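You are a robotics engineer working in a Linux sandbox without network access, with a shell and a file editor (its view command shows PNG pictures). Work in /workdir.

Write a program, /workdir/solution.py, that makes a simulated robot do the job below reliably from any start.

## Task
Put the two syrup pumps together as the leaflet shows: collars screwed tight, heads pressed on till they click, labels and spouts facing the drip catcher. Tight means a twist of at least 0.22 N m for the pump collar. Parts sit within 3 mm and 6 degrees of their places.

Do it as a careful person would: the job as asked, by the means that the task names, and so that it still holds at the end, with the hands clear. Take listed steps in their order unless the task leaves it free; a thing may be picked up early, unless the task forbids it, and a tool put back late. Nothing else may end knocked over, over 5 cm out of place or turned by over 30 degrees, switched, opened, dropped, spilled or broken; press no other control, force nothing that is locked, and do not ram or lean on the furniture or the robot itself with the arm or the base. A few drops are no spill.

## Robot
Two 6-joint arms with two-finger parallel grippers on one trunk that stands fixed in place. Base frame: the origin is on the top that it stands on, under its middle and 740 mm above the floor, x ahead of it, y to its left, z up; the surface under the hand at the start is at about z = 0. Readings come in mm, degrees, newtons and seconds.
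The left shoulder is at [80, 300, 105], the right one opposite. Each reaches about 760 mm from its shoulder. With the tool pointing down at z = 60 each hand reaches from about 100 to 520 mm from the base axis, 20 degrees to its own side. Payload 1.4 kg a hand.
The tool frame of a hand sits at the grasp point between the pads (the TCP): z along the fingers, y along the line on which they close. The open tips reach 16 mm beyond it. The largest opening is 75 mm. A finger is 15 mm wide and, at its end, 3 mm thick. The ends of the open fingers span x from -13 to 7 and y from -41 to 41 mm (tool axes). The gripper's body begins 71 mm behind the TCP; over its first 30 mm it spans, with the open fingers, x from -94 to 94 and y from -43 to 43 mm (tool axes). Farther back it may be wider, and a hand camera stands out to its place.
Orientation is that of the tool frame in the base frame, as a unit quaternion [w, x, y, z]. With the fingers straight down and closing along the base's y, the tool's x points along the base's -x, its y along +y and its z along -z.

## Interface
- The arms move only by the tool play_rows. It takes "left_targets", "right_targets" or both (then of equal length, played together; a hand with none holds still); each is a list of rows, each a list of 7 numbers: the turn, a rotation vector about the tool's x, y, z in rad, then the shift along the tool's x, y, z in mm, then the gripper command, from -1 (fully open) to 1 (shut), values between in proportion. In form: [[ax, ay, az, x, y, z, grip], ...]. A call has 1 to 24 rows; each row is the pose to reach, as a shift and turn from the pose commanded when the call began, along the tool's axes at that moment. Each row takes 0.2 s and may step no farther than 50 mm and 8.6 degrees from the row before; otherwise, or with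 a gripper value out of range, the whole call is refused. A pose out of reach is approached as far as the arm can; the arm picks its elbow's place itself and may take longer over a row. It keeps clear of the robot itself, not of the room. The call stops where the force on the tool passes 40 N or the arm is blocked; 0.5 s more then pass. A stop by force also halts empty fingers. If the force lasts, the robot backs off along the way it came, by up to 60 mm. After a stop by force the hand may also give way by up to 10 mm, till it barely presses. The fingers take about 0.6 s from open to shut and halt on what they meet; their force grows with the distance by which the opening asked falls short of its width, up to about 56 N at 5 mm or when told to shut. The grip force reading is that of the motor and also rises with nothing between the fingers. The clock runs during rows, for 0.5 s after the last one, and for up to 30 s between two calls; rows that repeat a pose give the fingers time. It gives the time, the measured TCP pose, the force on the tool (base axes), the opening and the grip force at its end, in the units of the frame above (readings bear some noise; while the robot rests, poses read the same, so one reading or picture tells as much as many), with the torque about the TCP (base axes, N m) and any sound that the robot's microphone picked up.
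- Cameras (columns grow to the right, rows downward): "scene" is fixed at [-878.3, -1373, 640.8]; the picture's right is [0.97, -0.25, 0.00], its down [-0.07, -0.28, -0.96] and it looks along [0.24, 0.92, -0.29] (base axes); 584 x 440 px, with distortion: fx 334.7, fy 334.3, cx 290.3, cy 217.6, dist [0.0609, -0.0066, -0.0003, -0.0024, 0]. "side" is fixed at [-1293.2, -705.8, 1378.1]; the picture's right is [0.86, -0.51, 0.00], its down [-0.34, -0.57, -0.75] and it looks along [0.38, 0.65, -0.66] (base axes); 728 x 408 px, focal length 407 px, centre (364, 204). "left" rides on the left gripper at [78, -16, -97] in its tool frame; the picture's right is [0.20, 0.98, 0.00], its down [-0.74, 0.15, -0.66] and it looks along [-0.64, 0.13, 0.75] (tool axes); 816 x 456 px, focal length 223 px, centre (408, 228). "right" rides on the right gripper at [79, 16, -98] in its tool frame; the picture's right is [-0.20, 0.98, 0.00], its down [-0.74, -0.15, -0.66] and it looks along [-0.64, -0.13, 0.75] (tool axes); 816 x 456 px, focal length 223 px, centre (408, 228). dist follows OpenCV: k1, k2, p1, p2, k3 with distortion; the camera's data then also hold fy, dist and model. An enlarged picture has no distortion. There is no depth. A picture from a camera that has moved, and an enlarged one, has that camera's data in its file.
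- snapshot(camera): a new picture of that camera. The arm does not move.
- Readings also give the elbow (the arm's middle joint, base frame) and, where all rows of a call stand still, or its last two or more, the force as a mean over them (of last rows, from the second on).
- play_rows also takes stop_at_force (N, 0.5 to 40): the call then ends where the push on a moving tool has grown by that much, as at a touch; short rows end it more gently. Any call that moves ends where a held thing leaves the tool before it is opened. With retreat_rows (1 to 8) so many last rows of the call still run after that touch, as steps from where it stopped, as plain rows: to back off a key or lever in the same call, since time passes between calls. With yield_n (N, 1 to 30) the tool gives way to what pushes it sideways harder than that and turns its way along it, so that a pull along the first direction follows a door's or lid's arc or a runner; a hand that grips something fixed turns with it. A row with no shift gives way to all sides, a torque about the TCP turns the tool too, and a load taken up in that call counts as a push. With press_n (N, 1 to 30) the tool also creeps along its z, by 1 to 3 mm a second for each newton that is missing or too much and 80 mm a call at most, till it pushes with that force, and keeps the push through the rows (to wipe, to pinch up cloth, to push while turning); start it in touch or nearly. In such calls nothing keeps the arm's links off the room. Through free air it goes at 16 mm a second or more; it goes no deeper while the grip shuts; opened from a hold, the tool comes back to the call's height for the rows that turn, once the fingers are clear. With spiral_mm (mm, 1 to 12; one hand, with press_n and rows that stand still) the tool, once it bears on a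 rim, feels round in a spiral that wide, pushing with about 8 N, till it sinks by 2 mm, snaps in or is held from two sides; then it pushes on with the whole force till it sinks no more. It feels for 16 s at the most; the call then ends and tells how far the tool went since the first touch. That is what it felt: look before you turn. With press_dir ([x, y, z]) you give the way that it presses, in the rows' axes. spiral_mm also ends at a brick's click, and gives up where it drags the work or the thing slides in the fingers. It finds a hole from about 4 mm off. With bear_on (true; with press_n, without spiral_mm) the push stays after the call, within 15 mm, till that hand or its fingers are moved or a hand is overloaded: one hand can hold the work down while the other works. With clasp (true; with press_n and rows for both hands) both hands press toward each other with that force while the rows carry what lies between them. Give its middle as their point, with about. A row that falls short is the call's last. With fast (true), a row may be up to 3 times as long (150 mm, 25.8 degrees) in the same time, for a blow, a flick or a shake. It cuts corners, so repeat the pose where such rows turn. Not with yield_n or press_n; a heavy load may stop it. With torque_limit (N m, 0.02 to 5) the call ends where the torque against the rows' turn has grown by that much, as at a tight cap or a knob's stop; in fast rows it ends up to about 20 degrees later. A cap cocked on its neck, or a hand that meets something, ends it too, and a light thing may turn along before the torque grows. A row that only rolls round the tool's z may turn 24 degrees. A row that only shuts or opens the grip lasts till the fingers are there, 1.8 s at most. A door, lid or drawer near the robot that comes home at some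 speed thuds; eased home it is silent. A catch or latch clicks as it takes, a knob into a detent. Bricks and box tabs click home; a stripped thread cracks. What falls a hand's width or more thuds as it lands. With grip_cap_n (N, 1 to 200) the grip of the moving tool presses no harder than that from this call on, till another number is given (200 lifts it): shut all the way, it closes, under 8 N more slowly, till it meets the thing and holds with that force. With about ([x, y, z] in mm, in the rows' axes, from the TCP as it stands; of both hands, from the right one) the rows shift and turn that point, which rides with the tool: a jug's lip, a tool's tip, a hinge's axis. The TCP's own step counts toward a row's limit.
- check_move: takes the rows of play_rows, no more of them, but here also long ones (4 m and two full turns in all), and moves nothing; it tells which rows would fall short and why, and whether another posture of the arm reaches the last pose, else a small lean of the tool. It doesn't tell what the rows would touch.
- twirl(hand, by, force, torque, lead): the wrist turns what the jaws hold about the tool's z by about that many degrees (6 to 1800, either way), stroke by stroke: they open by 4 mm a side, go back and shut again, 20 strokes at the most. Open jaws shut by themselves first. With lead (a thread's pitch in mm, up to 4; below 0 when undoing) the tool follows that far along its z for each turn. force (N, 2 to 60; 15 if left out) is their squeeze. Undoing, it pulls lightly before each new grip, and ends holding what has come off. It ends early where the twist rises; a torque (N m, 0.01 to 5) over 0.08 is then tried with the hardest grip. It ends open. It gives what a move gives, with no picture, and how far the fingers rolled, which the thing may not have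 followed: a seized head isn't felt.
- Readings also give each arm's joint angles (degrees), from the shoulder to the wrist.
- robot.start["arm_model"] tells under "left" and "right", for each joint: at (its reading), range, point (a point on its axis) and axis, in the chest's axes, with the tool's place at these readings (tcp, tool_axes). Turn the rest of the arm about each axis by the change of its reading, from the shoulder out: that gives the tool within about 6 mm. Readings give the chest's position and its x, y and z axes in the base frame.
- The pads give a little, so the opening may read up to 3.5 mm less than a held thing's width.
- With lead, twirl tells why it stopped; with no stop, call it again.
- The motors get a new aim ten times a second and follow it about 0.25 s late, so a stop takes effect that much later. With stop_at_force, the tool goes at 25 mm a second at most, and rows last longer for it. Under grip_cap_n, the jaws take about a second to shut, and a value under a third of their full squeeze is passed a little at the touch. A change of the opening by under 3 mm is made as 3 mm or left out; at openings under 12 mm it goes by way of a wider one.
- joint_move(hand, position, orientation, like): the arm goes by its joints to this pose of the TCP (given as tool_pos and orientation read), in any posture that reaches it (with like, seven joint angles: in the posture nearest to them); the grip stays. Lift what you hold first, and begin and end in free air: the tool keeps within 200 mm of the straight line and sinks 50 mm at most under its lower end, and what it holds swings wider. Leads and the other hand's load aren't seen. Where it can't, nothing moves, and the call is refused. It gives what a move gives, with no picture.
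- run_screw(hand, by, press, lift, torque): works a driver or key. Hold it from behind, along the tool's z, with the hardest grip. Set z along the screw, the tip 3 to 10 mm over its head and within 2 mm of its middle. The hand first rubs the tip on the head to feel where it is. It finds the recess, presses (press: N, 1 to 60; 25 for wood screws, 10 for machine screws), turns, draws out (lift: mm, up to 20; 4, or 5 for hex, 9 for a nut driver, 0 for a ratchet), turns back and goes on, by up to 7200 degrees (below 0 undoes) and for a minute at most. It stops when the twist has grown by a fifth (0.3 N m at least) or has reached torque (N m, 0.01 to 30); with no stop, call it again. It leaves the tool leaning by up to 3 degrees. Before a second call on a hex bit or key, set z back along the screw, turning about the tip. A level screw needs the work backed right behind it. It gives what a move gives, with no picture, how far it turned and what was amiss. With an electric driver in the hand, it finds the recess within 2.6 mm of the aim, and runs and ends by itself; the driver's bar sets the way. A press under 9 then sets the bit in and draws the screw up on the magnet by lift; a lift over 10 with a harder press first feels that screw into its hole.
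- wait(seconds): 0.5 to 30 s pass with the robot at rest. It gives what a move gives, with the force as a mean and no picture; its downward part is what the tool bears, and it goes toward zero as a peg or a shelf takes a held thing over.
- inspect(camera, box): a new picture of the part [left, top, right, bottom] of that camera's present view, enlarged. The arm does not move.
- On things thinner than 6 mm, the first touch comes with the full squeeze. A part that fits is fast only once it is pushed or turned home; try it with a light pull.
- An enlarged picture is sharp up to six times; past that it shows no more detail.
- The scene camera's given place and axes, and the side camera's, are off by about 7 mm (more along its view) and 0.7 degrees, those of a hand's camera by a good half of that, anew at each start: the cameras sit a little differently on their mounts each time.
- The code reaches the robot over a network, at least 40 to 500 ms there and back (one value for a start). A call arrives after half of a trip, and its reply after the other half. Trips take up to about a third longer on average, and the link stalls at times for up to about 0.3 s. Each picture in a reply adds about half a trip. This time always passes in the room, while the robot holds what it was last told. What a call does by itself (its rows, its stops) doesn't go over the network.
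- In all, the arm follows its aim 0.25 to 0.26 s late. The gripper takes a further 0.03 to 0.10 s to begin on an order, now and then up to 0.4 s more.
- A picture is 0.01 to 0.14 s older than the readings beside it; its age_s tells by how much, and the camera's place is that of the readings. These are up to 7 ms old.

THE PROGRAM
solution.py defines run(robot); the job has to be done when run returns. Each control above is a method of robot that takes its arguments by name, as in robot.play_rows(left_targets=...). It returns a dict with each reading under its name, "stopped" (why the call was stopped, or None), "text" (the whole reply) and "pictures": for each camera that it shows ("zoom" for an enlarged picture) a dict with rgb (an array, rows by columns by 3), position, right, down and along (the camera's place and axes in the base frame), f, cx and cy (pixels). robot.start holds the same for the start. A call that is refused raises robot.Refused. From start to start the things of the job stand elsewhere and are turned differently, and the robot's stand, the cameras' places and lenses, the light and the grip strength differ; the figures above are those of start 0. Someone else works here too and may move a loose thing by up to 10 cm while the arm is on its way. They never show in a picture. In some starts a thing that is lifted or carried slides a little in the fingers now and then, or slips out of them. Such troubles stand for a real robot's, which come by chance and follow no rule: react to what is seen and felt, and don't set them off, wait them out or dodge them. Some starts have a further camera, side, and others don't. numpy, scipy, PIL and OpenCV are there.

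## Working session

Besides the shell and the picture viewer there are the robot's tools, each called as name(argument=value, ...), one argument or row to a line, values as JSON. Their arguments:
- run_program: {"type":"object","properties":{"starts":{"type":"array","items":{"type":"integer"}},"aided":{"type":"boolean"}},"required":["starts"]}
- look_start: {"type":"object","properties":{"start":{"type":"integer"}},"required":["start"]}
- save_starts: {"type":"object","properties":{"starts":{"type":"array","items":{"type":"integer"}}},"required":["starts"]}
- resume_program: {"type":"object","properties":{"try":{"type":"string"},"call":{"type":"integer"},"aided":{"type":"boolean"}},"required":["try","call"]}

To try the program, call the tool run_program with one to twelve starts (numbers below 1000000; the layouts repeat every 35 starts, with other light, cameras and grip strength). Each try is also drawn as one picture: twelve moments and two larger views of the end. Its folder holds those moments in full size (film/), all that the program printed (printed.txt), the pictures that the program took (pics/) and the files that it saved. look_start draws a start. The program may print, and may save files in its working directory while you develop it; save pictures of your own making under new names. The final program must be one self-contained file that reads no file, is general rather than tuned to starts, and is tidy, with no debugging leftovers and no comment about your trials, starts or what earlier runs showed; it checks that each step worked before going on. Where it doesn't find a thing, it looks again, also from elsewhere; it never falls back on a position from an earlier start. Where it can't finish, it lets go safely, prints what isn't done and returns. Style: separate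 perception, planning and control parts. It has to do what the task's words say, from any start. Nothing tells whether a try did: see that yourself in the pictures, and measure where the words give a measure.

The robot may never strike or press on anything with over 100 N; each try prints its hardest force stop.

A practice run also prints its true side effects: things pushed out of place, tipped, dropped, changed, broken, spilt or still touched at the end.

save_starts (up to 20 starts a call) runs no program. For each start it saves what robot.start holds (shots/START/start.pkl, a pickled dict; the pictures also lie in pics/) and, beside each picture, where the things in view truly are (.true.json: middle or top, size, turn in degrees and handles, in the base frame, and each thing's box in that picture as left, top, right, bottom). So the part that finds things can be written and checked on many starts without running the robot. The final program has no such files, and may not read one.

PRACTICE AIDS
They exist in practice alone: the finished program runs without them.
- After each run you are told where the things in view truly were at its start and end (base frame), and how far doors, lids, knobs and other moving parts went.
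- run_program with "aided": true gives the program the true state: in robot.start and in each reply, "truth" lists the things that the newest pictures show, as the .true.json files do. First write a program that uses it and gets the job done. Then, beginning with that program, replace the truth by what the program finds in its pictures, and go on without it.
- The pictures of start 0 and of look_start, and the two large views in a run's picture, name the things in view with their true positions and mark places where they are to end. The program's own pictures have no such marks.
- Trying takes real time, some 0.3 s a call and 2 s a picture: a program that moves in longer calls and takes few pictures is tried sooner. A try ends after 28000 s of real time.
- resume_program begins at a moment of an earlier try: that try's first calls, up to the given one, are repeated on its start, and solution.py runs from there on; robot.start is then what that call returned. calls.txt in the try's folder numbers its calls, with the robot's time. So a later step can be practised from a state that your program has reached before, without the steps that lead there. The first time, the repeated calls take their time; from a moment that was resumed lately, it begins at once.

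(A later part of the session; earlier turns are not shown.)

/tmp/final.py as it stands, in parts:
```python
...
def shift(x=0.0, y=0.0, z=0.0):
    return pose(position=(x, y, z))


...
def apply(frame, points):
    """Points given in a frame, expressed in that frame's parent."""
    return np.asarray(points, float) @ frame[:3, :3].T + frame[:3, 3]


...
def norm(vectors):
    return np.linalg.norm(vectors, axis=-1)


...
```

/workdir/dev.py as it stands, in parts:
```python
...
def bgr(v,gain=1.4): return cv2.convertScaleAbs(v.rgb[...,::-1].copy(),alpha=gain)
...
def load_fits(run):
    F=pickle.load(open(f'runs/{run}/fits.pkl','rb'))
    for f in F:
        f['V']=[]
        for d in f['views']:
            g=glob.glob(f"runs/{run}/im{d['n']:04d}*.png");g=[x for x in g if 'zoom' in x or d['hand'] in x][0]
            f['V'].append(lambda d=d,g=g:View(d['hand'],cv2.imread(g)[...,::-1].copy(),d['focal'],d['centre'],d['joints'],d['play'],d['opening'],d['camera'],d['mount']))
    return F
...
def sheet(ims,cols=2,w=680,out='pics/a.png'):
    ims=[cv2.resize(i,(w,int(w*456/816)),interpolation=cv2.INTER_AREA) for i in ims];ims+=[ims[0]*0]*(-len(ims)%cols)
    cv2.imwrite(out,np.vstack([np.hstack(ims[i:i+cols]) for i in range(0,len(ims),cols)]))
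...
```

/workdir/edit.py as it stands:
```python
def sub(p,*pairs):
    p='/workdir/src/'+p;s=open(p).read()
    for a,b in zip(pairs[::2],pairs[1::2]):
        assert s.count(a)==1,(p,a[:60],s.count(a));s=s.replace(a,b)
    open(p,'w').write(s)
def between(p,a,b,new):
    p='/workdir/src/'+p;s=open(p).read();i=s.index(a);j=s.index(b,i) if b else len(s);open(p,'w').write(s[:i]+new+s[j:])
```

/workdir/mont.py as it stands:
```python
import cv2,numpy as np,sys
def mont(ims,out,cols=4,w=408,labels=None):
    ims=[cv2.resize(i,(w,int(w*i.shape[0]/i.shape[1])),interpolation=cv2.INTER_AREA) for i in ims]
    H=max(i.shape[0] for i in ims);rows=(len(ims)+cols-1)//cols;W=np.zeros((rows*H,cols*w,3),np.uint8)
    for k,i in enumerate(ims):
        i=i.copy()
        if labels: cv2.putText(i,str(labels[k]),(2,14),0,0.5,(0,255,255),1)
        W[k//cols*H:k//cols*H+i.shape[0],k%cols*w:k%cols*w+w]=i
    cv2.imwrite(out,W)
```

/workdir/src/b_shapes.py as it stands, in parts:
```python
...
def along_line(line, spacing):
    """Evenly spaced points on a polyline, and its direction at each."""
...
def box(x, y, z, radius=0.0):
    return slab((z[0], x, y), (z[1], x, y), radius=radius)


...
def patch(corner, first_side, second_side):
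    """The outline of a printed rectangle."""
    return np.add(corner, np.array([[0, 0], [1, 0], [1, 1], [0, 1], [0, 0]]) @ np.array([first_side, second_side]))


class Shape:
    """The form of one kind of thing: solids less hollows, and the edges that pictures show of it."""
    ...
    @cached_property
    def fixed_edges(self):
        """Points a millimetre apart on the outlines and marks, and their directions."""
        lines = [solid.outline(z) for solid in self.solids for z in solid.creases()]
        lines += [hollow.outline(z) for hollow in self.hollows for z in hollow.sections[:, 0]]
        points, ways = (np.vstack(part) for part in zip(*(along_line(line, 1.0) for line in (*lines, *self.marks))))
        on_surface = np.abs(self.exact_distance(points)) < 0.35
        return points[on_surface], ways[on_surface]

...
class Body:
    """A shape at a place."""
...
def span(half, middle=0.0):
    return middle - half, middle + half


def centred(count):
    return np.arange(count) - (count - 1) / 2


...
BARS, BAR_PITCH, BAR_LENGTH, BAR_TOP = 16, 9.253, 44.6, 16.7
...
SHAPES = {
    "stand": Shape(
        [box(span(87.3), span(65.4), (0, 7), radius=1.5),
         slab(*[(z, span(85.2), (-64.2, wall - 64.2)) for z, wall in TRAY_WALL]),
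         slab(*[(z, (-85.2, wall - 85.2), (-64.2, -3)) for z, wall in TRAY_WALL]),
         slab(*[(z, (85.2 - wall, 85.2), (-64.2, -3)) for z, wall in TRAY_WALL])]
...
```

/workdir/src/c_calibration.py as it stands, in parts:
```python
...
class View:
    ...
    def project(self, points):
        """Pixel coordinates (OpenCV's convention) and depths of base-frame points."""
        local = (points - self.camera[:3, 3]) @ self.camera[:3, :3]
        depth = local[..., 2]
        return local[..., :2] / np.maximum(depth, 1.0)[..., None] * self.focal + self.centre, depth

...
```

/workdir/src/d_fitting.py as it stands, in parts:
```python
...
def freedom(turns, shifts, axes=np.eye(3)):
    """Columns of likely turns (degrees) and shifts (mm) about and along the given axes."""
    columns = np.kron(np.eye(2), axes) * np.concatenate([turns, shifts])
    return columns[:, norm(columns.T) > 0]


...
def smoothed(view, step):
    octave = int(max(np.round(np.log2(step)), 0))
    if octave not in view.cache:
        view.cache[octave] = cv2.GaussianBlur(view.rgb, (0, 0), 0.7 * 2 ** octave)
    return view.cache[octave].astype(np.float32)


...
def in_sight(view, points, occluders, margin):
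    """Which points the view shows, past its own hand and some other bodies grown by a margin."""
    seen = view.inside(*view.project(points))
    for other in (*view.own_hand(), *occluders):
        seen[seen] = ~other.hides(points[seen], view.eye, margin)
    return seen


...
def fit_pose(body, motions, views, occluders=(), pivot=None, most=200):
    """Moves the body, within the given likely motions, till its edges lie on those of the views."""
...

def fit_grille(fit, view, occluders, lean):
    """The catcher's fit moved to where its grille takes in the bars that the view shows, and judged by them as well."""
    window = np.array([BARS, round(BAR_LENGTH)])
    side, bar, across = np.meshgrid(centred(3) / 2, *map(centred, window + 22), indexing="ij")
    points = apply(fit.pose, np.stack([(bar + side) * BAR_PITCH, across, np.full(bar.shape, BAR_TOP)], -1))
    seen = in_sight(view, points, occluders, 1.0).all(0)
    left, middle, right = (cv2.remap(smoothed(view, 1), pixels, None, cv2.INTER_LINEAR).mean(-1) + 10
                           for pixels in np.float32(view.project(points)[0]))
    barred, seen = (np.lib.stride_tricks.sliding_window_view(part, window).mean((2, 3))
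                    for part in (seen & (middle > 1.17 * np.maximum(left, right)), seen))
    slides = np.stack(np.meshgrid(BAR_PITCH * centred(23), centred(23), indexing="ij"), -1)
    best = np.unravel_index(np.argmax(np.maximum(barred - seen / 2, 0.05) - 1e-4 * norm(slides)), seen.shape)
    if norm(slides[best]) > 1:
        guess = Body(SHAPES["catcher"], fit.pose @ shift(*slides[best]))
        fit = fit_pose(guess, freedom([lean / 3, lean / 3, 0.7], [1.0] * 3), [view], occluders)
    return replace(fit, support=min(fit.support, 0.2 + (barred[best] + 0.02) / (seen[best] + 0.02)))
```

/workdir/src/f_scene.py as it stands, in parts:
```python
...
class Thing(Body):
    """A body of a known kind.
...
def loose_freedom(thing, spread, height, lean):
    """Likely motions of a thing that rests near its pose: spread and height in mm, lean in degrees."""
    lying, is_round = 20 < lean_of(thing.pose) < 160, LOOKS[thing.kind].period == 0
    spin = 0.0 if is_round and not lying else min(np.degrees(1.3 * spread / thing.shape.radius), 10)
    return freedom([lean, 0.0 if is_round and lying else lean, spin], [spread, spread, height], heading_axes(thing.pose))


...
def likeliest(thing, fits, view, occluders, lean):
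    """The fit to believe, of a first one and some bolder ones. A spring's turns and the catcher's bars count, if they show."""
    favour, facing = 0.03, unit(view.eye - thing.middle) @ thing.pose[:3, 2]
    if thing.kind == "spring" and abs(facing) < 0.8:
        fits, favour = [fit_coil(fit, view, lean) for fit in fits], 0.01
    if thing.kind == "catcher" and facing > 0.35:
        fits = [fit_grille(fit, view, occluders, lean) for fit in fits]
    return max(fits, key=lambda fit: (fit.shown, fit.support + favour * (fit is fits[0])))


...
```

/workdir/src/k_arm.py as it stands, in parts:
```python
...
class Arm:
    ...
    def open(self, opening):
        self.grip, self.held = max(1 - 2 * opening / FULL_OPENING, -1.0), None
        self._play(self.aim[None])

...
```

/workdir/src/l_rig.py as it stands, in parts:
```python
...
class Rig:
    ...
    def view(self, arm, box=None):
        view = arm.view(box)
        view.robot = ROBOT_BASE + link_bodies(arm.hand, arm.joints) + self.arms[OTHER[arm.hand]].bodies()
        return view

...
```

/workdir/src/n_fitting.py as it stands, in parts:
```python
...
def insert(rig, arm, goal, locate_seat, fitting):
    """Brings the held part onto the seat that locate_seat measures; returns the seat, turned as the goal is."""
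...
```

View /workdir/pics/a.png

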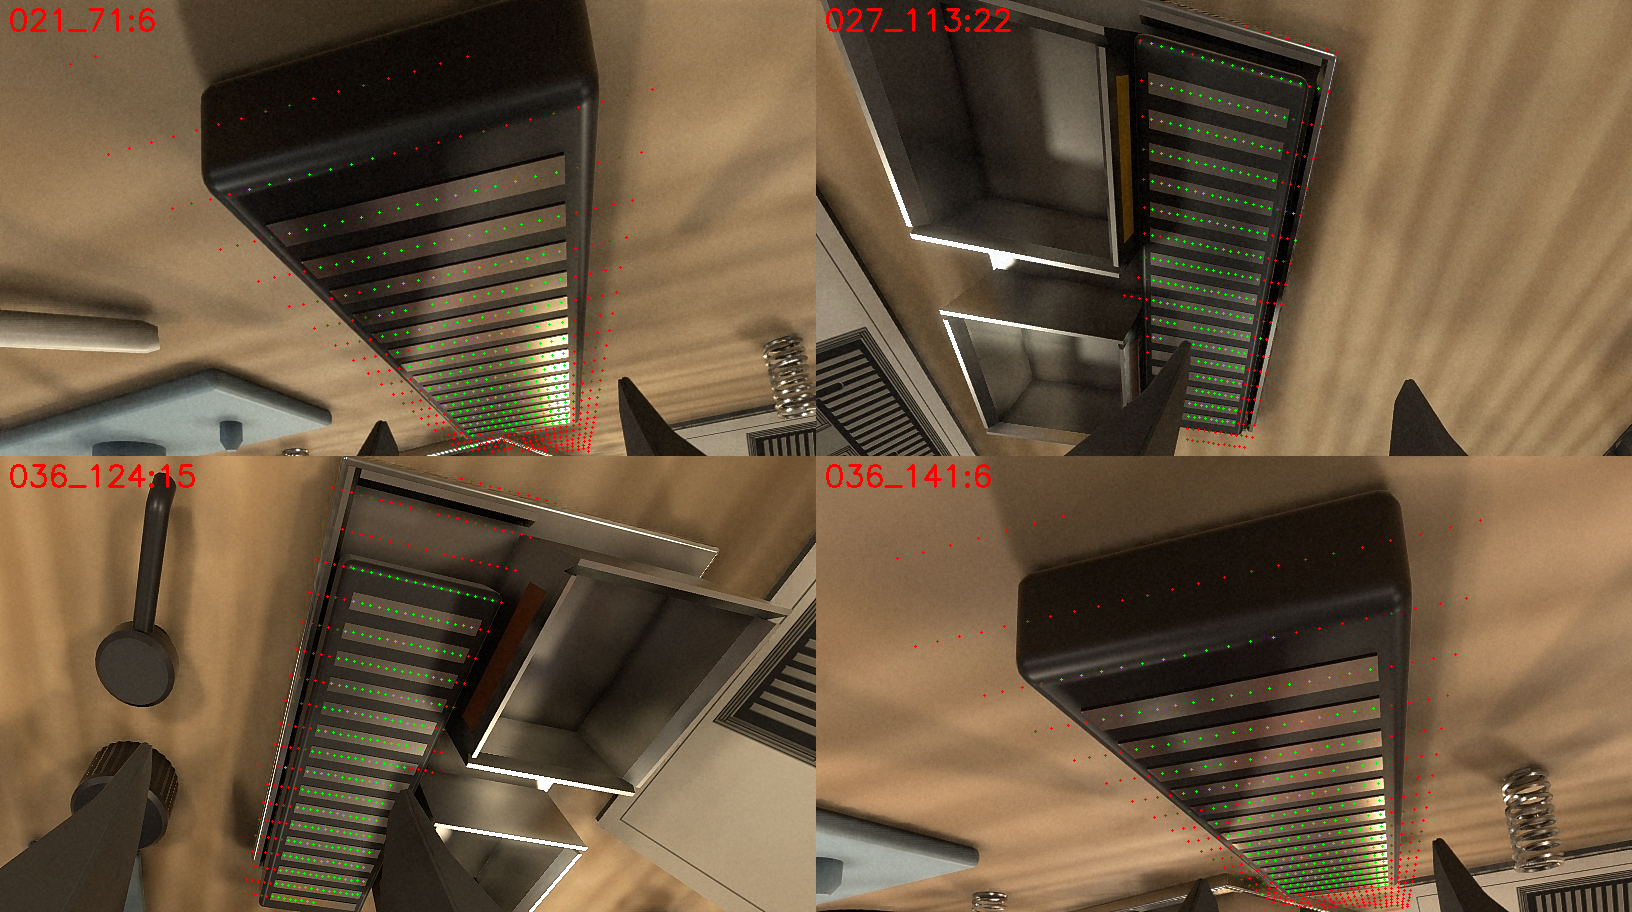

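```bash
cd /workdir && export OMP_NUM_THREADS=1 && cat > /tmp/e.py <<'E'
import sys;sys.path.insert(0,'/workdir')
from edit import *
between('d_fitting.py','def fit_grille(',None,'''def bars_shown(view, frame, occluders, counts):
    """Over and around a grille, bar by bar and mm by mm along them: where a bar shows, and where one would."""
    side, bar, along = np.meshgrid(centred(4) / 3, *map(centred, counts), indexing="ij")
    points = apply(frame, np.stack([(bar + side) * BAR_PITCH, along, np.full(bar.shape, BAR_TOP)], -1))
    pixels = np.float32(view.project(points)[0])
    seen = in_sight(view, points[::3], occluders, 1.0).all(0) & (norm(pixels[3] - pixels[0]) > 9)
    bright = np.array([cv2.remap(smoothed(view, 1), part, None, cv2.INTER_LINEAR).mean(-1) + 10 for part in pixels])
    return seen & (bright[1:3].min(0) > 1.17 * bright[::3].max(0)), seen


def fit_grille(fit, view, occluders, lean):
    """The catcher's fit slid to where its grille takes in the bars that show, and judged by them as well."""
    window, steps = np.array([BARS, round(BAR_LENGTH)]), centred(23)
    shown, seen = (np.lib.stride_tricks.sliding_window_view(part, window).mean((2, 3)).ravel()
                   for part in bars_shown(view, fit.pose, occluders, window + len(steps) - 1))
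    slides = np.array(list(itertools.product(BAR_PITCH * steps, steps)))
    best = np.argmax(np.maximum(shown - seen / 2, 0.05) - 3e-4 * norm(slides))
    if norm(slides[best]) > 1:
        guess = Body(SHAPES["catcher"], fit.pose @ shift(*slides[best]))
        fit = fit_pose(guess, freedom([lean / 3, lean / 3, 0.7], [1.0] * 3), [view], occluders)
    return replace(fit, support=min(fit.support, 0.2 + (shown[best] + 0.02) / (seen[best] + 0.02)))
''')
sub('f_scene.py','facing > 0.35','facing > 0.25')
E
python3 /tmp/e.py; cat /tmp/a.txt /tmp/b.txt | grep "^ok\|^!!" > /tmp/prev.txt
R=$(ls -d runs/02[0-9]_start* runs/03[0-9]_start* | sed 's/runs.//' ); (timeout 550 python3 gr3.py $(echo $R | cut -d' ' -f1-52) > /tmp/a2.txt 2>&1 &) ; timeout 550 python3 gr3.py $(echo $R | cut -d' ' -f53-120) > /tmp/b2.txt 2>&1; sleep 5; cat > t2.py <<'E'
import re,numpy as np
def rd(fs):
    o={}
    for f in fs:
        for l in open(f):
            m=re.match(r'.. (\S+) (\d+) .*-> (\S+) .*diff \[(.*?)\]',l)
            if m: o[m[1],m[2]]=(float(m[3]),np.array(m[4].split(),float),re.sub(' +',' ',l.strip()).replace('_start','_'))
    return o
a,b=rd(['/tmp/prev.txt']),rd(['/tmp/a2.txt','/tmp/b2.txt']);print(len(a),len(b))
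for k,(s,d,l) in b.items():
    if k[0]=='039_start157' and int(k[1])>29: continue
    if k in a:
        if abs(s-a[k][0])>0.06 or np.abs(d-a[k][1]).max()>2.5: print(l[:140],'|was %.2f'%a[k][0])
    elif l[0]=='!': print(l[:140])
E
python3 t2.py
```

```text
617 621
!! 020_40 2 held old 0.68 new 0.82 -> 0.71 n303 face 0.69 diff [ 0.1 -0.8 0.4 -42.6 -15.4 1.4] z 21.8 0.1s
!! 020_45 2 held old 0.69 new 0.76 -> 0.70 n293 face 0.68 diff [ -0.8 1.2 -0.2 -39.5 -26.6 0.8] z 22.8 0.1s |was 0.76
!! 020_45 3 held old 0.68 new 0.79 -> 0.72 n287 face 0.67 diff [ -1.5 -0.3 -0.1 2.9 -47.3 1.7] LOC [ 45.5 -21.4 39.6] 0.1s |was 0.79
!! 020_45 6 held old 0.65 new 0.80 -> 0.72 n287 face 0.67 diff [ -1.6 -0.2 -0. 3.3 -47.3 1.9] LOC [ 47.4 -18.6 36.2] 0.1s |was 0.80
!! 020_47 4 held old 0.63 new 0.74 -> 0.67 n293 face 0.67 diff [ -1.6 0. -0.1 -1.2 -47.7 1.1] LOC [ 46.5 -21.9 40.1] 0.1s |was 0.74
!! 020_47 7 held old 0.63 new 0.73 -> 0.68 n272 face 0.66 diff [ -1.7 -0.1 -0.1 -1.1 -57.1 1.7] LOC [ 56.9 -19.1 36.6] 0.1s |was 0.73
!! 020_48 4 held old 0.67 new 0.79 -> 0.69 n299 face 0.68 diff [ -0.4 -0.5 -0. 0.7 -46.7 0.3] LOC [ 47.1 -22.2 39.6] 0.1s |was 0.79
!! 020_48 7 held old 0.67 new 0.79 -> 0.71 n281 face 0.68 diff [ -0.5 -0.3 -0.1 1. -56.3 0.3] LOC [ 56.5 -19.8 35.7] 0.1s |was 0.79
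!! 020_49 2 held old 0.66 new 0.79 -> 0.70 n303 face 0.68 diff [ -0.3 0.1 -0.1 1.6 -45.5 0.5] z 21.2 0.1s |was 0.79
!! 020_49 4 held old 0.66 new 0.80 -> 0.70 n283 face 0.68 diff [ -0.4 0.3 -0.2 -8.3 -54.6 0.5] LOC [ 55.8 -20.8 40. ] 0.1s |was 0.80
!! 020_49 7 held old 0.67 new 0.81 -> 0.69 n287 face 0.68 diff [ -0.5 -0.1 0. -8.1 -54.7 0.2] LOC [ 55.4 -19.4 35.6] 0.1s |was 0.81
!! 020_50 2 held old 0.64 new 0.75 -> 0.67 n301 face 0.69 diff [ 0.3 -0.2 0.1 15.7 43.9 0.4] z 22.0 0.1s |was 0.75
!! 020_53 2 held old 0.68 new 0.77 -> 0.71 n277 face 0.71 diff [ -0.8 -0.1 -0.2 -43.7 -35.2 0.5] z 25.2 0.1s |was 0.77
!! 020_54 2 held old 0.68 new 0.77 -> 0.69 n298 face 0.69 diff [ -0.3 -0.1 -0. 9.8 -45.6 0.2] z 24.6 0.1s |was 0.77
!! 020_54 4 held old 0.68 new 0.79 -> 0.68 n280 face 0.69 diff [ -2.4 0.1 0.1 -3.7 -57.6 -0.8] LOC [ 56.1 -21.5 38.1] 0.1s |was 0.79
!! 020_54 7 held old 0.65 new 0.77 -> 0.71 n271 face 0.66 diff [ -2.1 -0.1 0.1 -3.5 -57.4 1.9] LOC [ 57.5 -18.9 37. ] 0.1s |was 0.77
!! 021_49 2 held old 0.63 new 0.79 -> 0.69 n302 face 0.68 diff [ -1.3 -0.2 -0.1 2. -47.5 0.5] z 20.6 0.1s |was 0.79
!! 021_54 2 held old 0.67 new 0.77 -> 0.69 n300 face 0.68 diff [ -1.5 -0.4 -0. 9.8 -46.6 -0.1] z 20.8 0.1s |was 0.77
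!! 021_54 4 held old 0.67 new 0.78 -> 0.70 n270 face 0.67 diff [ -1.9 0.1 -0. -3.8 -57.1 1.3] LOC [ 57.4 -21.3 40.7] 0.1s |was 0.78
!! 021_54 7 held old 0.67 new 0.78 -> 0.69 n292 face 0.66 diff [ -1.7 0. -0.1 -2.9 -47.3 1.7] LOC [ 48.1 -19. 36.5] 0.1s |was 0.78
ok 021_71 6 meas old 0.72 new 0.81 -> 0.81 n299 face 0.42 diff [ 0. -0.7 -0.2 -0.7 -0.2 2.1] z 0.7 0.1s |was 0.79
!! 021_73 2 held old 0.64 new 0.74 -> 0.71 n280 face 0.68 diff [-0.1 -1.6 0.1 57.1 -2.3 0.4] z 16.5 0.1s |was 0.74
!! 021_73 4 held old 0.70 new 0.77 -> 0.70 n291 face 0.68 diff [ 1.7 -0. -0. 2.2 47.2 1.4] LOC [-46.3 -22.4 41.7] 0.1s |was 0.77
!! 021_73 6 held old 0.68 new 0.78 -> 0.70 n270 face 0.67 diff [ 1.7 -0.1 0.1 2.1 56.9 2.1] LOC [-55.9 -17.9 35.8] 0.1s |was 0.78
!! 021_74 2 held old 0.70 new 0.75 -> 0.66 n301 face 0.70 diff [ 0.4 0.1 -0.1 -1.8 46.6 0.5] z 20.1 0.1s |was 0.75
!! 021_74 3 held old 0.66 new 0.76 -> 0.69 n282 face 0.70 diff [ 0.5 0.1 -0.1 11.3 54.7 0.7] LOC [-56.4 -23.7 39.7] 0.1s |was 0.76
!! 021_74 6 held old 0.67 new 0.74 -> 0.68 n282 face 0.70 diff [ 0.4 0.1 -0. 11.9 54.6 1. ] LOC [-55.3 -19.7 35.8] 0.1s |was 0.75
!! 021_75 2 held old 0.67 new 0.79 -> 0.71 n300 face 0.68 diff [ -0.8 1.3 -0.2 -44.7 -16.6 0.8] z 21.3 0.1s |was 0.79
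ok 023_77 2 held old 0.68 new 0.82 -> 0.82 n295 face 0.37 diff [ 0.2 -0.1 -0.1 0.1 -0.4 1.2] z 21.5 0.1s |was 0.79
!! 023_78 2 held old 0.66 new 0.80 -> 0.70 n276 face 0.71 diff [ -0.2 -0.1 -0.1 -19.6 -51.9 0.7] z 21.6 0.1s |was 0.80
!! 023_78 4 held old 0.67 new 0.80 -> 0.69 n277 face 0.71 diff [ -0.3 -0.2 -0.1 -7. -55.1 -0. ] LOC [ 55.9 -22.7 39.3] 0.1s |was 0.81
!! 023_78 7 held old 0.68 new 0.80 -> 0.71 n278 face 0.71 diff [ -0.2 -0.3 -0.1 -6.7 -54.8 0.4] LOC [ 55.9 -19. 36. ] 0.1s |was 0.80
!! 023_79 2 held old 0.66 new 0.78 -> 0.70 n279 face 0.70 diff [ 0.1 -1.3 -0.4 38.3 -1.4 1. ] z 18.8 0.1s |was 0.78
!! 023_79 4 held old 0.69 new 0.80 -> 0.72 n292 face 0.69 diff [ -1.6 0. -0.2 -0.7 -47.3 1.3] LOC [ 47.2 -21.9 38.9] 0.1s |was 0.80
!! 023_79 6 held old 0.67 new 0.79 -> 0.71 n295 face 0.68 diff [ -1.7 0.1 -0.1 -0.5 -47.6 2. ] LOC [ 48.6 -19.4 36.9] 0.1s |was 0.79
!! 023_80 2 held old 0.67 new 0.79 -> 0.70 n276 face 0.72 diff [ 0.2 -0.4 0.2 -45.7 -30.3 1.8] z 24.1 0.1s |was 0.79
!! 023_82 4 held old 0.67 new 0.80 -> 0.73 n289 face 0.67 diff [ -1.6 -0.2 0.1 -0.8 -47.5 1.3] LOC [ 47.4 -21.1 40.2] 0.1s |was 0.80
!! 023_82 7 held old 0.70 new 0.80 -> 0.73 n260 face 0.67 diff [ -1.7 0.1 -0.3 -1. -57. 1.4] LOC [ 56.5 -19.1 36.6] 0.1s |was 0.80
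!! 023_83 2 held old 0.69 new 0.75 -> 0.66 n283 face 0.70 diff [ -1.9 0.4 -0.1 -13.9 -55.6 -0.4] z 16.8 0.1s |was 0.75
!! 023_83 3 held old 0.68 new 0.74 -> 0.70 n272 face 0.69 diff [ -1.8 -0.3 -0.1 0.8 -56.7 1.6] LOC [ 55.4 -20.6 40. ] 0.1s |was 0.74
!! 023_83 5 held old 0.68 new 0.74 -> 0.71 n268 face 0.68 diff [ -1.9 0. -0.2 1. -56.9 2. ] LOC [ 57. -19.3 36.1] 0.1s |was 0.74
!! 026_73 2 held old 0.62 new 0.76 -> 0.68 n284 face 0.69 diff [-0.2 -1.3 0.2 57. -2.2 1.1] z 19.7 0.1s |was 0.76
!! 026_73 7 held old 0.69 new 0.77 -> 0.67 n293 face 0.68 diff [ 1.8 -0.1 0.2 1.6 47.6 1.8] LOC [-47.2 -18.8 35.8] 0.1s |was 0.77
ok 026_77 2 held old 0.69 new 0.81 -> 0.81 n292 face 0.37 diff [-0. -0. -0.1 -0.1 -0.9 1.3] z 18.4 0.1s |was 0.78
!! 026_80 2 held old 0.67 new 0.78 -> 0.68 n298 face 0.71 diff [ 0. -0.3 0.3 -38.6 -25.7 1.3] z 24.4 0.1s |was 0.78
!! 027_106 9 held old 0.62 new 0.74 -> 0.69 n287 face 0.67 diff [-0. -1.7 0.1 47.1 7.2 1.4] LOC [ 48. -19.9 43. ] 0.1s |was 0.74
!! 027_106 17 held old 0.62 new 0.75 -> 0.69 n289 face 0.66 diff [ 0.1 -1.3 0.6 46.3 7.7 2.5] LOC [ 47. -19.9 38.1] 0.1s |was 0.75
!! 027_108 2 held old 0.62 new 0.73 -> 0.69 n282 face 0.68 diff [ 0.1 -1. 0.2 57. -2.2 1. ] z 18.8 0.1s |was 0.73
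!! 027_108 17 held old 0.68 new 0.76 -> 0.68 n292 face 0.68 diff [ 1.6 -0.2 -0.1 1.6 47.1 1.9] LOC [-47.4 -20.1 35.5] 0.1s |was 0.76
!! 027_109 2 held old 0.72 new 0.79 -> 0.67 n303 face 0.69 diff [ 0.3 0. -0.1 -1.5 45.8 0.5] z 20.7 0.1s |was 0.79
!! 027_109 5 held old 0.74 new 0.79 -> 0.70 n281 face 0.71 diff [ 0.4 0.3 -0. 12.2 53.7 0.8] LOC [-54.9 -18.8 35.8] 0.1s |was 0.79
!! 027_110 2 held old 0.73 new 0.80 -> 0.75 n304 face 0.70 diff [ 0.8 0.1 -0. 44.2 16.3 0.6] z 22.6 0.1s |was 0.80
!! 027_110 3 held old 0.72 new 0.81 -> 0.73 n301 face 0.70 diff [ 0.8 -1.2 0. 47.3 2.1 1.1] LOC [ 43.6 -18.4 38.8] 0.1s |was 0.81
!! 027_110 5 held old 0.72 new 0.80 -> 0.75 n292 face 0.68 diff [ 0.7 -1.3 0.1 47.2 2.4 2.3] LOC [ 47.3 -18.5 37. ] 0.1s |was 0.80
!! 027_111 9 held old 0.62 new 0.75 -> 0.67 n290 face 0.68 diff [ -1.7 -0.3 -0. -0.2 -47.9 1.2] LOC [ 47.4 -23.8 40.2] 0.1s |was 0.75
!! 027_111 17 held old 0.65 new 0.76 -> 0.68 n289 face 0.68 diff [ -1.8 -0.3 -0.1 1.1 -47.8 1.4] LOC [ 47.1 -17.8 36. ] 0.1s |was 0.76
ok 027_112 2 held old 0.70 new 0.82 -> 0.82 n293 face 0.36 diff [ 0.3 -0.1 -0.1 0.4 0.5 0.9] z 17.1 0.1s |was 0.79
!! 027_113 2 held old 0.69 new 0.80 -> 0.72 n302 face 0.68 diff [ -1.5 0.8 -0.3 -17. -44.6 0.3] z 20.4 0.1s |was 0.80
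!! 027_113 9 held old 0.70 new 0.80 -> 0.75 n297 face 0.66 diff [ 1.8 3.6 0.1 5. 47.3 1.2] LOC [-45.9 -20.5 39.9] 0.1s |was 0.80
!! 027_113 17 held old 0.67 new 0.78 -> 0.74 n293 face 0.65 diff [ 1.2 3.4 -0.2 5. 47.3 0.5] LOC [-47.9 -19.2 36.6] 0.1s |was 0.78
ok 027_113 22 meas old 0.67 new 0.84 -> 0.84 n260 face 0.90 diff [-0.5 -0.2 -0. 0.1 0.7 0.2] LOC [-0.8 0.9 8.8] 0.1s |was 0.83
!! 027_114 3 held old 0.66 new 0.79 -> 0.71 n293 face 0.67 diff [ 1.6 -0.2 0.1 -0. 47.6 1.7] LOC [-47. -22.2 41.3] 0.1s |was 0.79
!! 027_114 11 held old 0.67 new 0.80 -> 0.72 n293 face 0.67 diff [ 1.4 -0.2 0.1 0.1 47.5 2. ] LOC [-47.9 -17.6 36.8] 0.1s |was 0.80
!! 027_115 2 held old 0.67 new 0.75 -> 0.68 n296 face 0.69 diff [ -0.8 1.2 -0.3 -39.3 -26.6 0.9] z 22.1 0.1s |was 0.75
!! 027_115 9 held old 0.64 new 0.80 -> 0.73 n289 face 0.68 diff [ -1.6 -0.7 0. 3.1 -47.5 1.8] LOC [ 46.9 -22. 40.9] 0.1s |was 0.80
!! 027_115 17 held old 0.69 new 0.81 -> 0.74 n287 face 0.68 diff [ -0.4 0.1 -0.1 2.8 -46.6 1.6] LOC [ 47.4 -19.6 37.2] 0.1s |was 0.81
!! 035_117 19 held old 0.54 new 0.49 0.60 0.42 -> 0.60 n291 face 0.37 diff [ 0.4 -1.8 0.1 0.5 1.3 1.7] LOC [ 2.4 -19. 39. ] 0.6s |was 0.74
!! 035_117 33 meas old 0.53 new 0.49 0.45 -> 0.87 n299 face 0.86 diff [-4. 2.5 5. 2.8 60.3 5.7] LOC [-61. -6.2 15.3] 0.3s |was 0.56
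!! 035_118 6 held old 0.65 new 0.73 -> 0.70 n297 face 0.67 diff [ 1.4 -0.8 0. 12.5 46.2 -0.4] z 16.9 0.1s |was 0.73
!! 035_118 13 held old 0.65 new 0.73 -> 0.67 n290 face 0.66 diff [ 1.4 -0.4 0. -0.3 47.2 1.7] LOC [-47.7 -19.5 40.4] 0.1s |was 0.73
!! 035_118 21 held old 0.68 new 0.72 -> 0.67 n288 face 0.66 diff [ 2.2 -0.2 -0. -0.9 48.1 0.6] LOC [-46.1 -18.6 35.9] 0.1s |was 0.73
!! 035_119 2 held old 0.63 new 0.74 -> 0.67 n285 face 0.70 diff [ -0.1 0.3 -0.1 2.2 -55.6 0.6] z 20.8 0.1s |was 0.74
!! 035_120 17 held old 0.64 new 0.75 -> 0.74 n268 face 0.69 diff [ 1.3 -0.1 0.2 2.2 55.9 2.9] LOC [-56.8 -19. 37.4] 0.1s |was 0.75
!! 035_123 2 held old 0.67 new 0.71 -> 0.66 n280 face 0.69 diff [ -1.2 1.3 -0.3 -44.6 -35.9 0.5] z 19.7 0.1s |was 0.71
!! 035_123 22 held old 0.64 new 0.75 -> 0.70 n268 face 0.68 diff [ -2.5 -0. 0.3 -9.1 -56.8 -0.4] LOC [ 56.8 -27.1 58.8] 0.1s |was 0.75
ok 035_123 38 meas old 0.71 new 0.84 -> 0.84 n301 face 0.39 diff [-0. -0. -0. -0. -1.2 1.4] z 2.2 0.1s |was 0.81
!! 035_124 9 held old 0.69 new 0.82 -> 0.72 n293 face 0.68 diff [ -2.5 -0. 0.2 -3. -48. 0.2] LOC [ 47.5 -20.4 40.9] 0.1s |was 0.82
!! 035_124 12 held old 0.68 new 0.78 -> 0.74 n290 face 0.66 diff [ -2.3 0.2 0. -2.9 -47.4 1.1] LOC [ 47.4 -18.4 35.2] 0.1s |was 0.78
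!! 035_150 2 held old 0.67 new 0.72 -> 0.63 n302 face 0.70 diff [ -0.3 0.2 -0. -38.8 -26.1 0.8] z 20.0 0.1s |was 0.72
!! 035_150 9 held old 0.66 new 0.77 -> 0.66 n283 face 0.71 diff [ -0.1 0. 0.1 3. -55.6 0.2] LOC [ 57.1 -22.2 39.4] 0.1s |was 0.77
!! 035_150 17 held old 0.64 new 0.75 -> 0.65 n285 face 0.70 diff [ -0.2 0.6 0. 3.6 -55.5 0.5] LOC [ 55.6 -18.8 34.7] 0.1s |was 0.75
!! 036_124 3 held old 0.68 new 0.80 -> 0.70 n305 face 0.69 diff [ -0.2 -0.2 0. -2.6 -46.4 -0. ] LOC [ 45.3 -20.8 38.8] 0.1s |was 0.80
!! 036_124 5 held old 0.72 new 0.82 -> 0.70 n304 face 0.69 diff [ -0.7 -5.6 -0.1 -2.3 -56.7 -1.9] LOC [ 46.6 -19.3 34.3] 0.1s |was 0.82
ok 036_124 15 meas old 0.76 new 0.76 -> 0.88 n293 face 0.86 diff [-0.5 -0.5 -0.1 0.1 -0. -0.2] LOC [17.8 -1.1 11.4] 0.1s |was 0.79
!! 036_124 19 meas old 0.53 new 0.50 0.58 -> 0.69 n306 face 0.70 diff [ 2.4 -1.7 3.8 -6.6 -24.6 -1.4] LOC [-1.6 -7.1 9. ] 0.3s |was 0.79
!! 036_141 6 meas old 0.64 new 0.59 0.75 -> 0.75 n298 face 0.39 diff [ 1.4 -0.7 -1.1 -1.7 -0.7 2.8] z 0.1 0.1s |was 0.76
!! 036_141 8 held old 0.68 new 0.60 0.60 0.47 -> 0.55 n291 face 0.29 diff [-0.5 4.7 0.7 -2.1 -0.9 1.8] LOC [ -6.3 -17.7 38.2] 0.7s |was 0.85
!! 036_141 11 held old 0.68 new 0.78 -> 0.75 n289 face 0.39 diff [ 0.2 -0.7 0.1 10.3 1.7 1.1] LOC [ 8.9 -19.2 35.2] 0.1s |was 0.78
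!! 036_143 2 held old 0.64 new 0.74 -> 0.70 n306 face 0.67 diff [-0.1 -1.1 0. 47.7 -2. 0.9] z 21.5 0.1s |was 0.74
!! 036_143 9 held old 0.67 new 0.76 -> 0.70 n296 face 0.66 diff [ 1.4 -0.1 0.1 1.8 47.7 1.4] LOC [-49.4 -21.3 41.2] 0.1s |was 0.76
!! 036_143 17 held old 0.68 new 0.76 -> 0.71 n296 face 0.66 diff [ 1.6 -0.2 0. 1.7 47.6 1.4] LOC [-47.4 -18.6 36.6] 0.1s |was 0.76
!! 036_144 2 held old 0.68 new 0.75 -> 0.66 n307 face 0.69 diff [ 1.6 0.2 0. -1.8 47.5 0.8] z 22.2 0.1s |was 0.75
!! 036_145 2 held old 0.74 new 0.82 -> 0.70 n290 face 0.71 diff [ -0.2 -0. -0.2 -52.2 -19.3 0.7] z 21.8 0.1s |was 0.82
!! 036_146 9 held old 0.65 new 0.79 -> 0.71 n292 face 0.68 diff [ -1.7 -0.4 -0.1 0.2 -47.8 1.2] LOC [ 46.4 -22.4 40.6] 0.1s |was 0.79
!! 036_88 2 held old 0.68 new 0.78 -> 0.74 n274 face 0.67 diff [ 1. -1.1 -0.2 30.2 23.8 0.7] z 23.4 0.1s |was 0.78
!! 036_88 3 held old 0.70 new 0.80 -> 0.74 n287 face 0.66 diff [ -2.1 -0.1 0.2 -6.9 -47.5 0.8] LOC [ 48.6 -21.4 41. ] 0.1s |was 0.80
!! 036_88 6 held old 0.69 new 0.78 -> 0.73 n292 face 0.65 diff [ -1.7 -0.3 0.1 -7. -46.8 1.9] LOC [ 48. -19.3 36.8] 0.1s |was 0.78
!! 036_89 9 held old 0.69 new 0.79 -> 0.69 n287 face 0.70 diff [ 0.4 0.1 -0. -2.6 -54.4 3.4] LOC [ 55.2 -20.7 38.6] 0.1s |was 0.79
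!! 036_89 13 held old 0.68 new 0.76 -> 0.72 n271 face 0.71 diff [ 0.1 0.1 -0.1 -2.9 -54.8 3.4] LOC [ 53.4 -18.7 37.8] 0.1s |was 0.76
ok 037_147 4 meas old 0.74 new 0.83 -> 0.83 n301 face 0.40 diff [ 0. -0.1 -0. -0. -1.1 1.4] z 0.3 0.1s |was 0.79
!! 037_147 13 meas old 0.59 new 0.40 0.40 -> 0.51 n247 face 0.69 diff [ 1. 4.9 4. 59.1 2.4 -7.1] LOC [62.2 -7.4 10. ] 0.3s |was 0.68
!! 037_148 2 held old 0.67 new 0.77 -> 0.68 n302 face 0.68 diff [ -1.6 0.5 -0.1 -16.9 -44.8 0.3] z 20.3 0.1s |was 0.77
!! 037_149 7 held old 0.69 new 0.79 -> 0.70 n283 face 0.66 diff [ 0.1 -0.9 0.1 38.1 -0.4 1.1] z 20.9 0.1s |was 0.79
!! 037_149 8 held old 0.66 new 0.79 -> 0.73 n293 face 0.65 diff [ -1.3 -0.3 -0. -0.1 -47.2 1.4] LOC [ 46.3 -21.5 43. ] 0.1s |was 0.79
!! 037_149 10 held old 0.66 new 0.80 -> 0.71 n275 face 0.65 diff [ -1.5 -0.4 -0.1 -0.2 -57.1 1.8] LOC [ 57.8 -19. 36.8] 0.1s |was 0.80
!! 037_152 3 held old 0.66 new 0.81 -> 0.73 n291 face 0.66 diff [ -1.6 0. -0.2 -1.3 -47.5 1.1] LOC [ 43.5 -22.3 38.9] 0.1s |was 0.81
!! 037_152 5 held old 0.68 new 0.81 -> 0.74 n288 face 0.66 diff [ -1.6 -0. -0.2 -1. -47.6 1.6] LOC [ 55.1 -20.3 35.1] 0.1s |was 0.81
!! 037_153 2 held old 0.68 new 0.82 -> 0.71 n308 face 0.68 diff [ -1.3 0.3 -0.1 -11.4 -46.5 0.5] z 19.0 0.1s |was 0.82
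!! 037_153 3 held old 0.65 new 0.81 -> 0.72 n294 face 0.67 diff [ -1.5 -0.2 0. 0.6 -47.6 1.3] LOC [ 48.6 -22.1 41.3] 0.1s |was 0.81
!! 037_153 5 held old 0.66 new 0.82 -> 0.73 n293 face 0.67 diff [ -1.6 -0. 0. 0.8 -47.7 1.8] LOC [ 37.8 -18.3 37.6] 0.1s |was 0.82
!! 037_153 16 meas old 0.70 new 0.31 0.43 -> 0.68 n327 face 0.71 diff [-2.9 -3.3 -6. 6.1 -2.3 -2.8] LOC [ 0.7 1.9 18.5] 0.2s |was 0.72
!! 037_154 2 held old 0.61 new 0.77 -> 0.70 n297 face 0.67 diff [ -1.7 -0.2 -0.2 1.8 -47.7 0.2] z 22.1 0.1s |was 0.77
!! 037_154 10 meas old 0.62 new 0.60 -> 0.85 n314 face 0.92 diff [ 0.8 2.2 0.2 8.7 -5.3 -8.7] LOC [0.1 0.3 8.1] 0.1s |was 0.77
!! 038_148 2 held old 0.66 new 0.77 -> 0.68 n299 face 0.68 diff [ -1.4 0.4 -0. -16.7 -44.5 0.7] z 21.0 0.1s |was 0.77
!! 038_148 10 meas old 0.68 new 0.50 0.77 -> 0.83 n301 face 1.00 diff [ 0.8 4.2 0.1 3.6 2.7 -8.9] LOC [-0.4 1.3 7.9] 0.2s |was 0.86
!! 038_152 3 held old 0.67 new 0.82 -> 0.74 n293 face 0.67 diff [ -1.5 0.1 -0.2 -1. -47.5 1.2] LOC [ 48.4 -21.1 41.4] 0.1s |was 0.82
!! 038_152 5 held old 0.68 new 0.81 -> 0.74 n293 face 0.66 diff [ -1.7 0. -0.1 -1.2 -47.6 1.7] LOC [ 47.9 -19.4 36.1] 0.1s |was 0.81
!! 038_153 2 held old 0.66 new 0.81 -> 0.71 n298 face 0.68 diff [ -1.6 0.2 0. -11.4 -46.4 0.2] z 17.6 0.1s |was 0.81
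!! 038_153 3 held old 0.65 new 0.81 -> 0.73 n289 face 0.67 diff [ -1.5 -0.1 -0.1 0.5 -47.6 1.6] LOC [ 47.6 -20.7 41.6] 0.1s |was 0.81
!! 038_153 5 held old 0.71 new 0.82 -> 0.74 n289 face 0.67 diff [ -2.1 -0.2 0.3 0.9 -48.1 0.8] LOC [ 55.5 -18.6 35.2] 0.1s |was 0.82
!! 038_156 11 meas old 0.61 new 0.59 0.87 -> 0.87 n257 face 0.94 diff [-5. -2.1 -0.9 11.8 -7.9 -5.5] LOC [ 8.2 1.7 11.5] 0.2s |was 0.78
ok 038_158 7 held old 0.73 new 0.68 0.79 -> 0.79 n285 face 0.79 diff [-0.6 -0.5 -0.1 0.1 -0.1 0.4] LOC [ 1.3 -20.7 33.6] 0.1s |was 0.68
!! 039_153 2 held old 0.67 new 0.81 -> 0.73 n302 face 0.67 diff [ -1.5 0.2 -0.1 -11.4 -46.2 0.3] z 20.7 0.1s |was 0.81
!! 039_153 3 held old 0.67 new 0.81 -> 0.72 n294 face 0.66 diff [ -1.8 -0.2 -0. 0.5 -47.9 1.2] LOC [ 47.9 -22.8 40. ] 0.1s |was 0.81
!! 039_153 5 held old 0.71 new 0.81 -> 0.74 n288 face 0.66 diff [ -1.8 -0.1 -0.2 0.6 -47.8 1.6] LOC [ 66.2 -19. 37.1] 0.1s |was 0.81
!! 039_157 21 meas old 0.80 new 0.61 -> 0.69 n240 face 0.97 diff [-2.7 0.5 0.2 -5.3 47.9 -5.4] LOC [35.9 2.3 9.1] 0.1s |was 0.66
```

```bash
cd /workdir && export OMP_NUM_THREADS=1 && cat > gr4.py <<'E'
exec(open('dev.py').read())
ims=[]
for a in sys.argv[1:]:
    run,i=a.split(':');run=run.replace('_','_start');f=load_fits(run)[int(i)];v=f['V'][0]();occ=[Body(SHAPES[k],p) for k,p in f['others']]
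    th=Thing(SHAPES['catcher'],f['pose'],'catcher');fit=fit_pose(th,loose_freedom(th,2,2,2),[v],occ)
    b,seen=bars_shown(v,fit.pose,occ,(38,67));bar, across = np.meshgrid(centred(38),centred(67), indexing="ij")
    px=v.project(apply(fit.pose, np.stack([bar * BAR_PITCH, across, np.full(bar.shape, BAR_TOP)], -1)))[0]
    im=bgr(v,1.2)
    for u,s in zip(px[:,::3][seen[:,::3]],b[:,::3][seen[:,::3]]): cv2.circle(im,(int(u[0]),int(u[1])),2,(0,255,0) if s else (0,0,255),-1)
    cv2.putText(im,a,(8,30),0,1,(0,0,255),2);ims.append(im)
sheet(ims,2,760)
E
python3 gr4.py 039_153:3 036_141:8
```

```text
(no output)
```

View /workdir/pics/a.png

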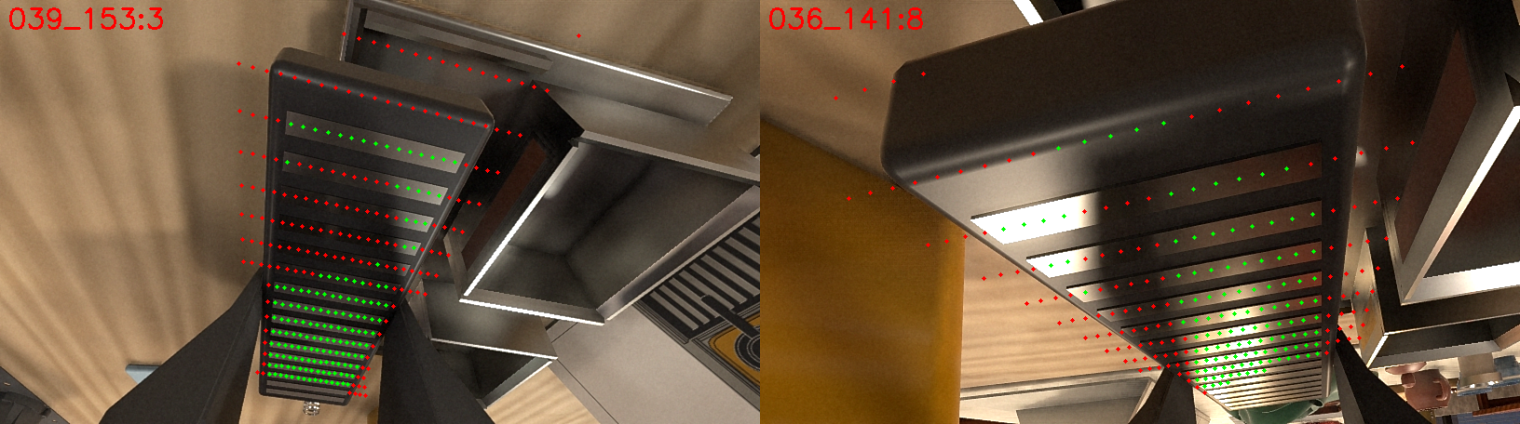

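```bash
cd /workdir && export OMP_NUM_THREADS=1 && cat > gr5.py <<'E'
exec(open('dev.py').read())
C=[]
for a in '039_153:3 036_141:8 036_141:6 021_71:6 039_151:0 039_151:1 039_156:25 027_112:2 035_123:38 023_77:2 036_88:3 037_148:9 036_145:2 039_157:14'.split():
    run,i=a.split(':');run=run.replace('_','_start');f=load_fits(run)[int(i)];C.append((f['pose'],f['V'][0](),[Body(SHAPES[k],p) for k,p in f['others']]))
def ev(top,half,pitch,L,hx,hy,hz):
    S=Shape([box(span(hx), span(hy), (0, hz), radius=2)]);P,W=S.fixed_edges
    M=[along_line(patch((x-half,-L/2,top),(2*half,0,0),(0,L,0)),1.0) for x in pitch*centred(16)]
    S.__dict__['fixed_edges']=(np.vstack([P]+[m[0] for m in M]),np.vstack([W]+[m[1] for m in M]))
    return np.array([fit_pose(Body(S,T),freedom([1.5,1.5,1],[1.5]*3),[v],o).support for T,v,o in C])
p=np.array([16.7,2.6,9.253,44.6,79.3,26.5,16.4]);st=np.array([0.4,0.15,0.02,0.4,0.4,0.3,0.4]);b=ev(*p);print(p,b.mean(),b)
for it in range(3):
    for k in range(7):
        for s in(1,-1):
            ok=False
            while True:
                q=p.copy();q[k]+=s*st[k];e=ev(*q)
                if e.mean()>b.mean()+0.001: p,b,ok=q,e,True
                else: break
            if ok: break
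    print(np.round(p,3).tolist(),b.mean(),b,flush=True);st*=0.6
E
timeout 570 python3 gr5.py
```

```text
[16.7   2.6   9.25 44.6  79.3  26.5  16.4 ] 0.8082434569928737 [0.81 0.76 0.66 0.81 0.9  0.85 0.86 0.82 0.8  0.83 0.8  0.82 0.82 0.78]
[17.9, 2.6, 9.253, 44.6, 79.7, 26.5, 16.4] 0.8599065158604701 [0.85 0.85 0.86 0.88 0.92 0.9  0.87 0.87 0.88 0.85 0.84 0.85 0.84 0.78]
[17.9, 2.6, 9.253, 44.12, 79.7, 26.5, 16.4] 0.8688312658611813 [0.87 0.84 0.87 0.87 0.91 0.89 0.89 0.89 0.91 0.89 0.84 0.85 0.84 0.79]
[17.9, 2.6, 9.253, 44.12, 79.844, 26.5, 16.4] 0.8704713411131626 [0.87 0.83 0.88 0.87 0.91 0.9  0.9  0.88 0.91 0.89 0.84 0.85 0.86 0.8 ]
```

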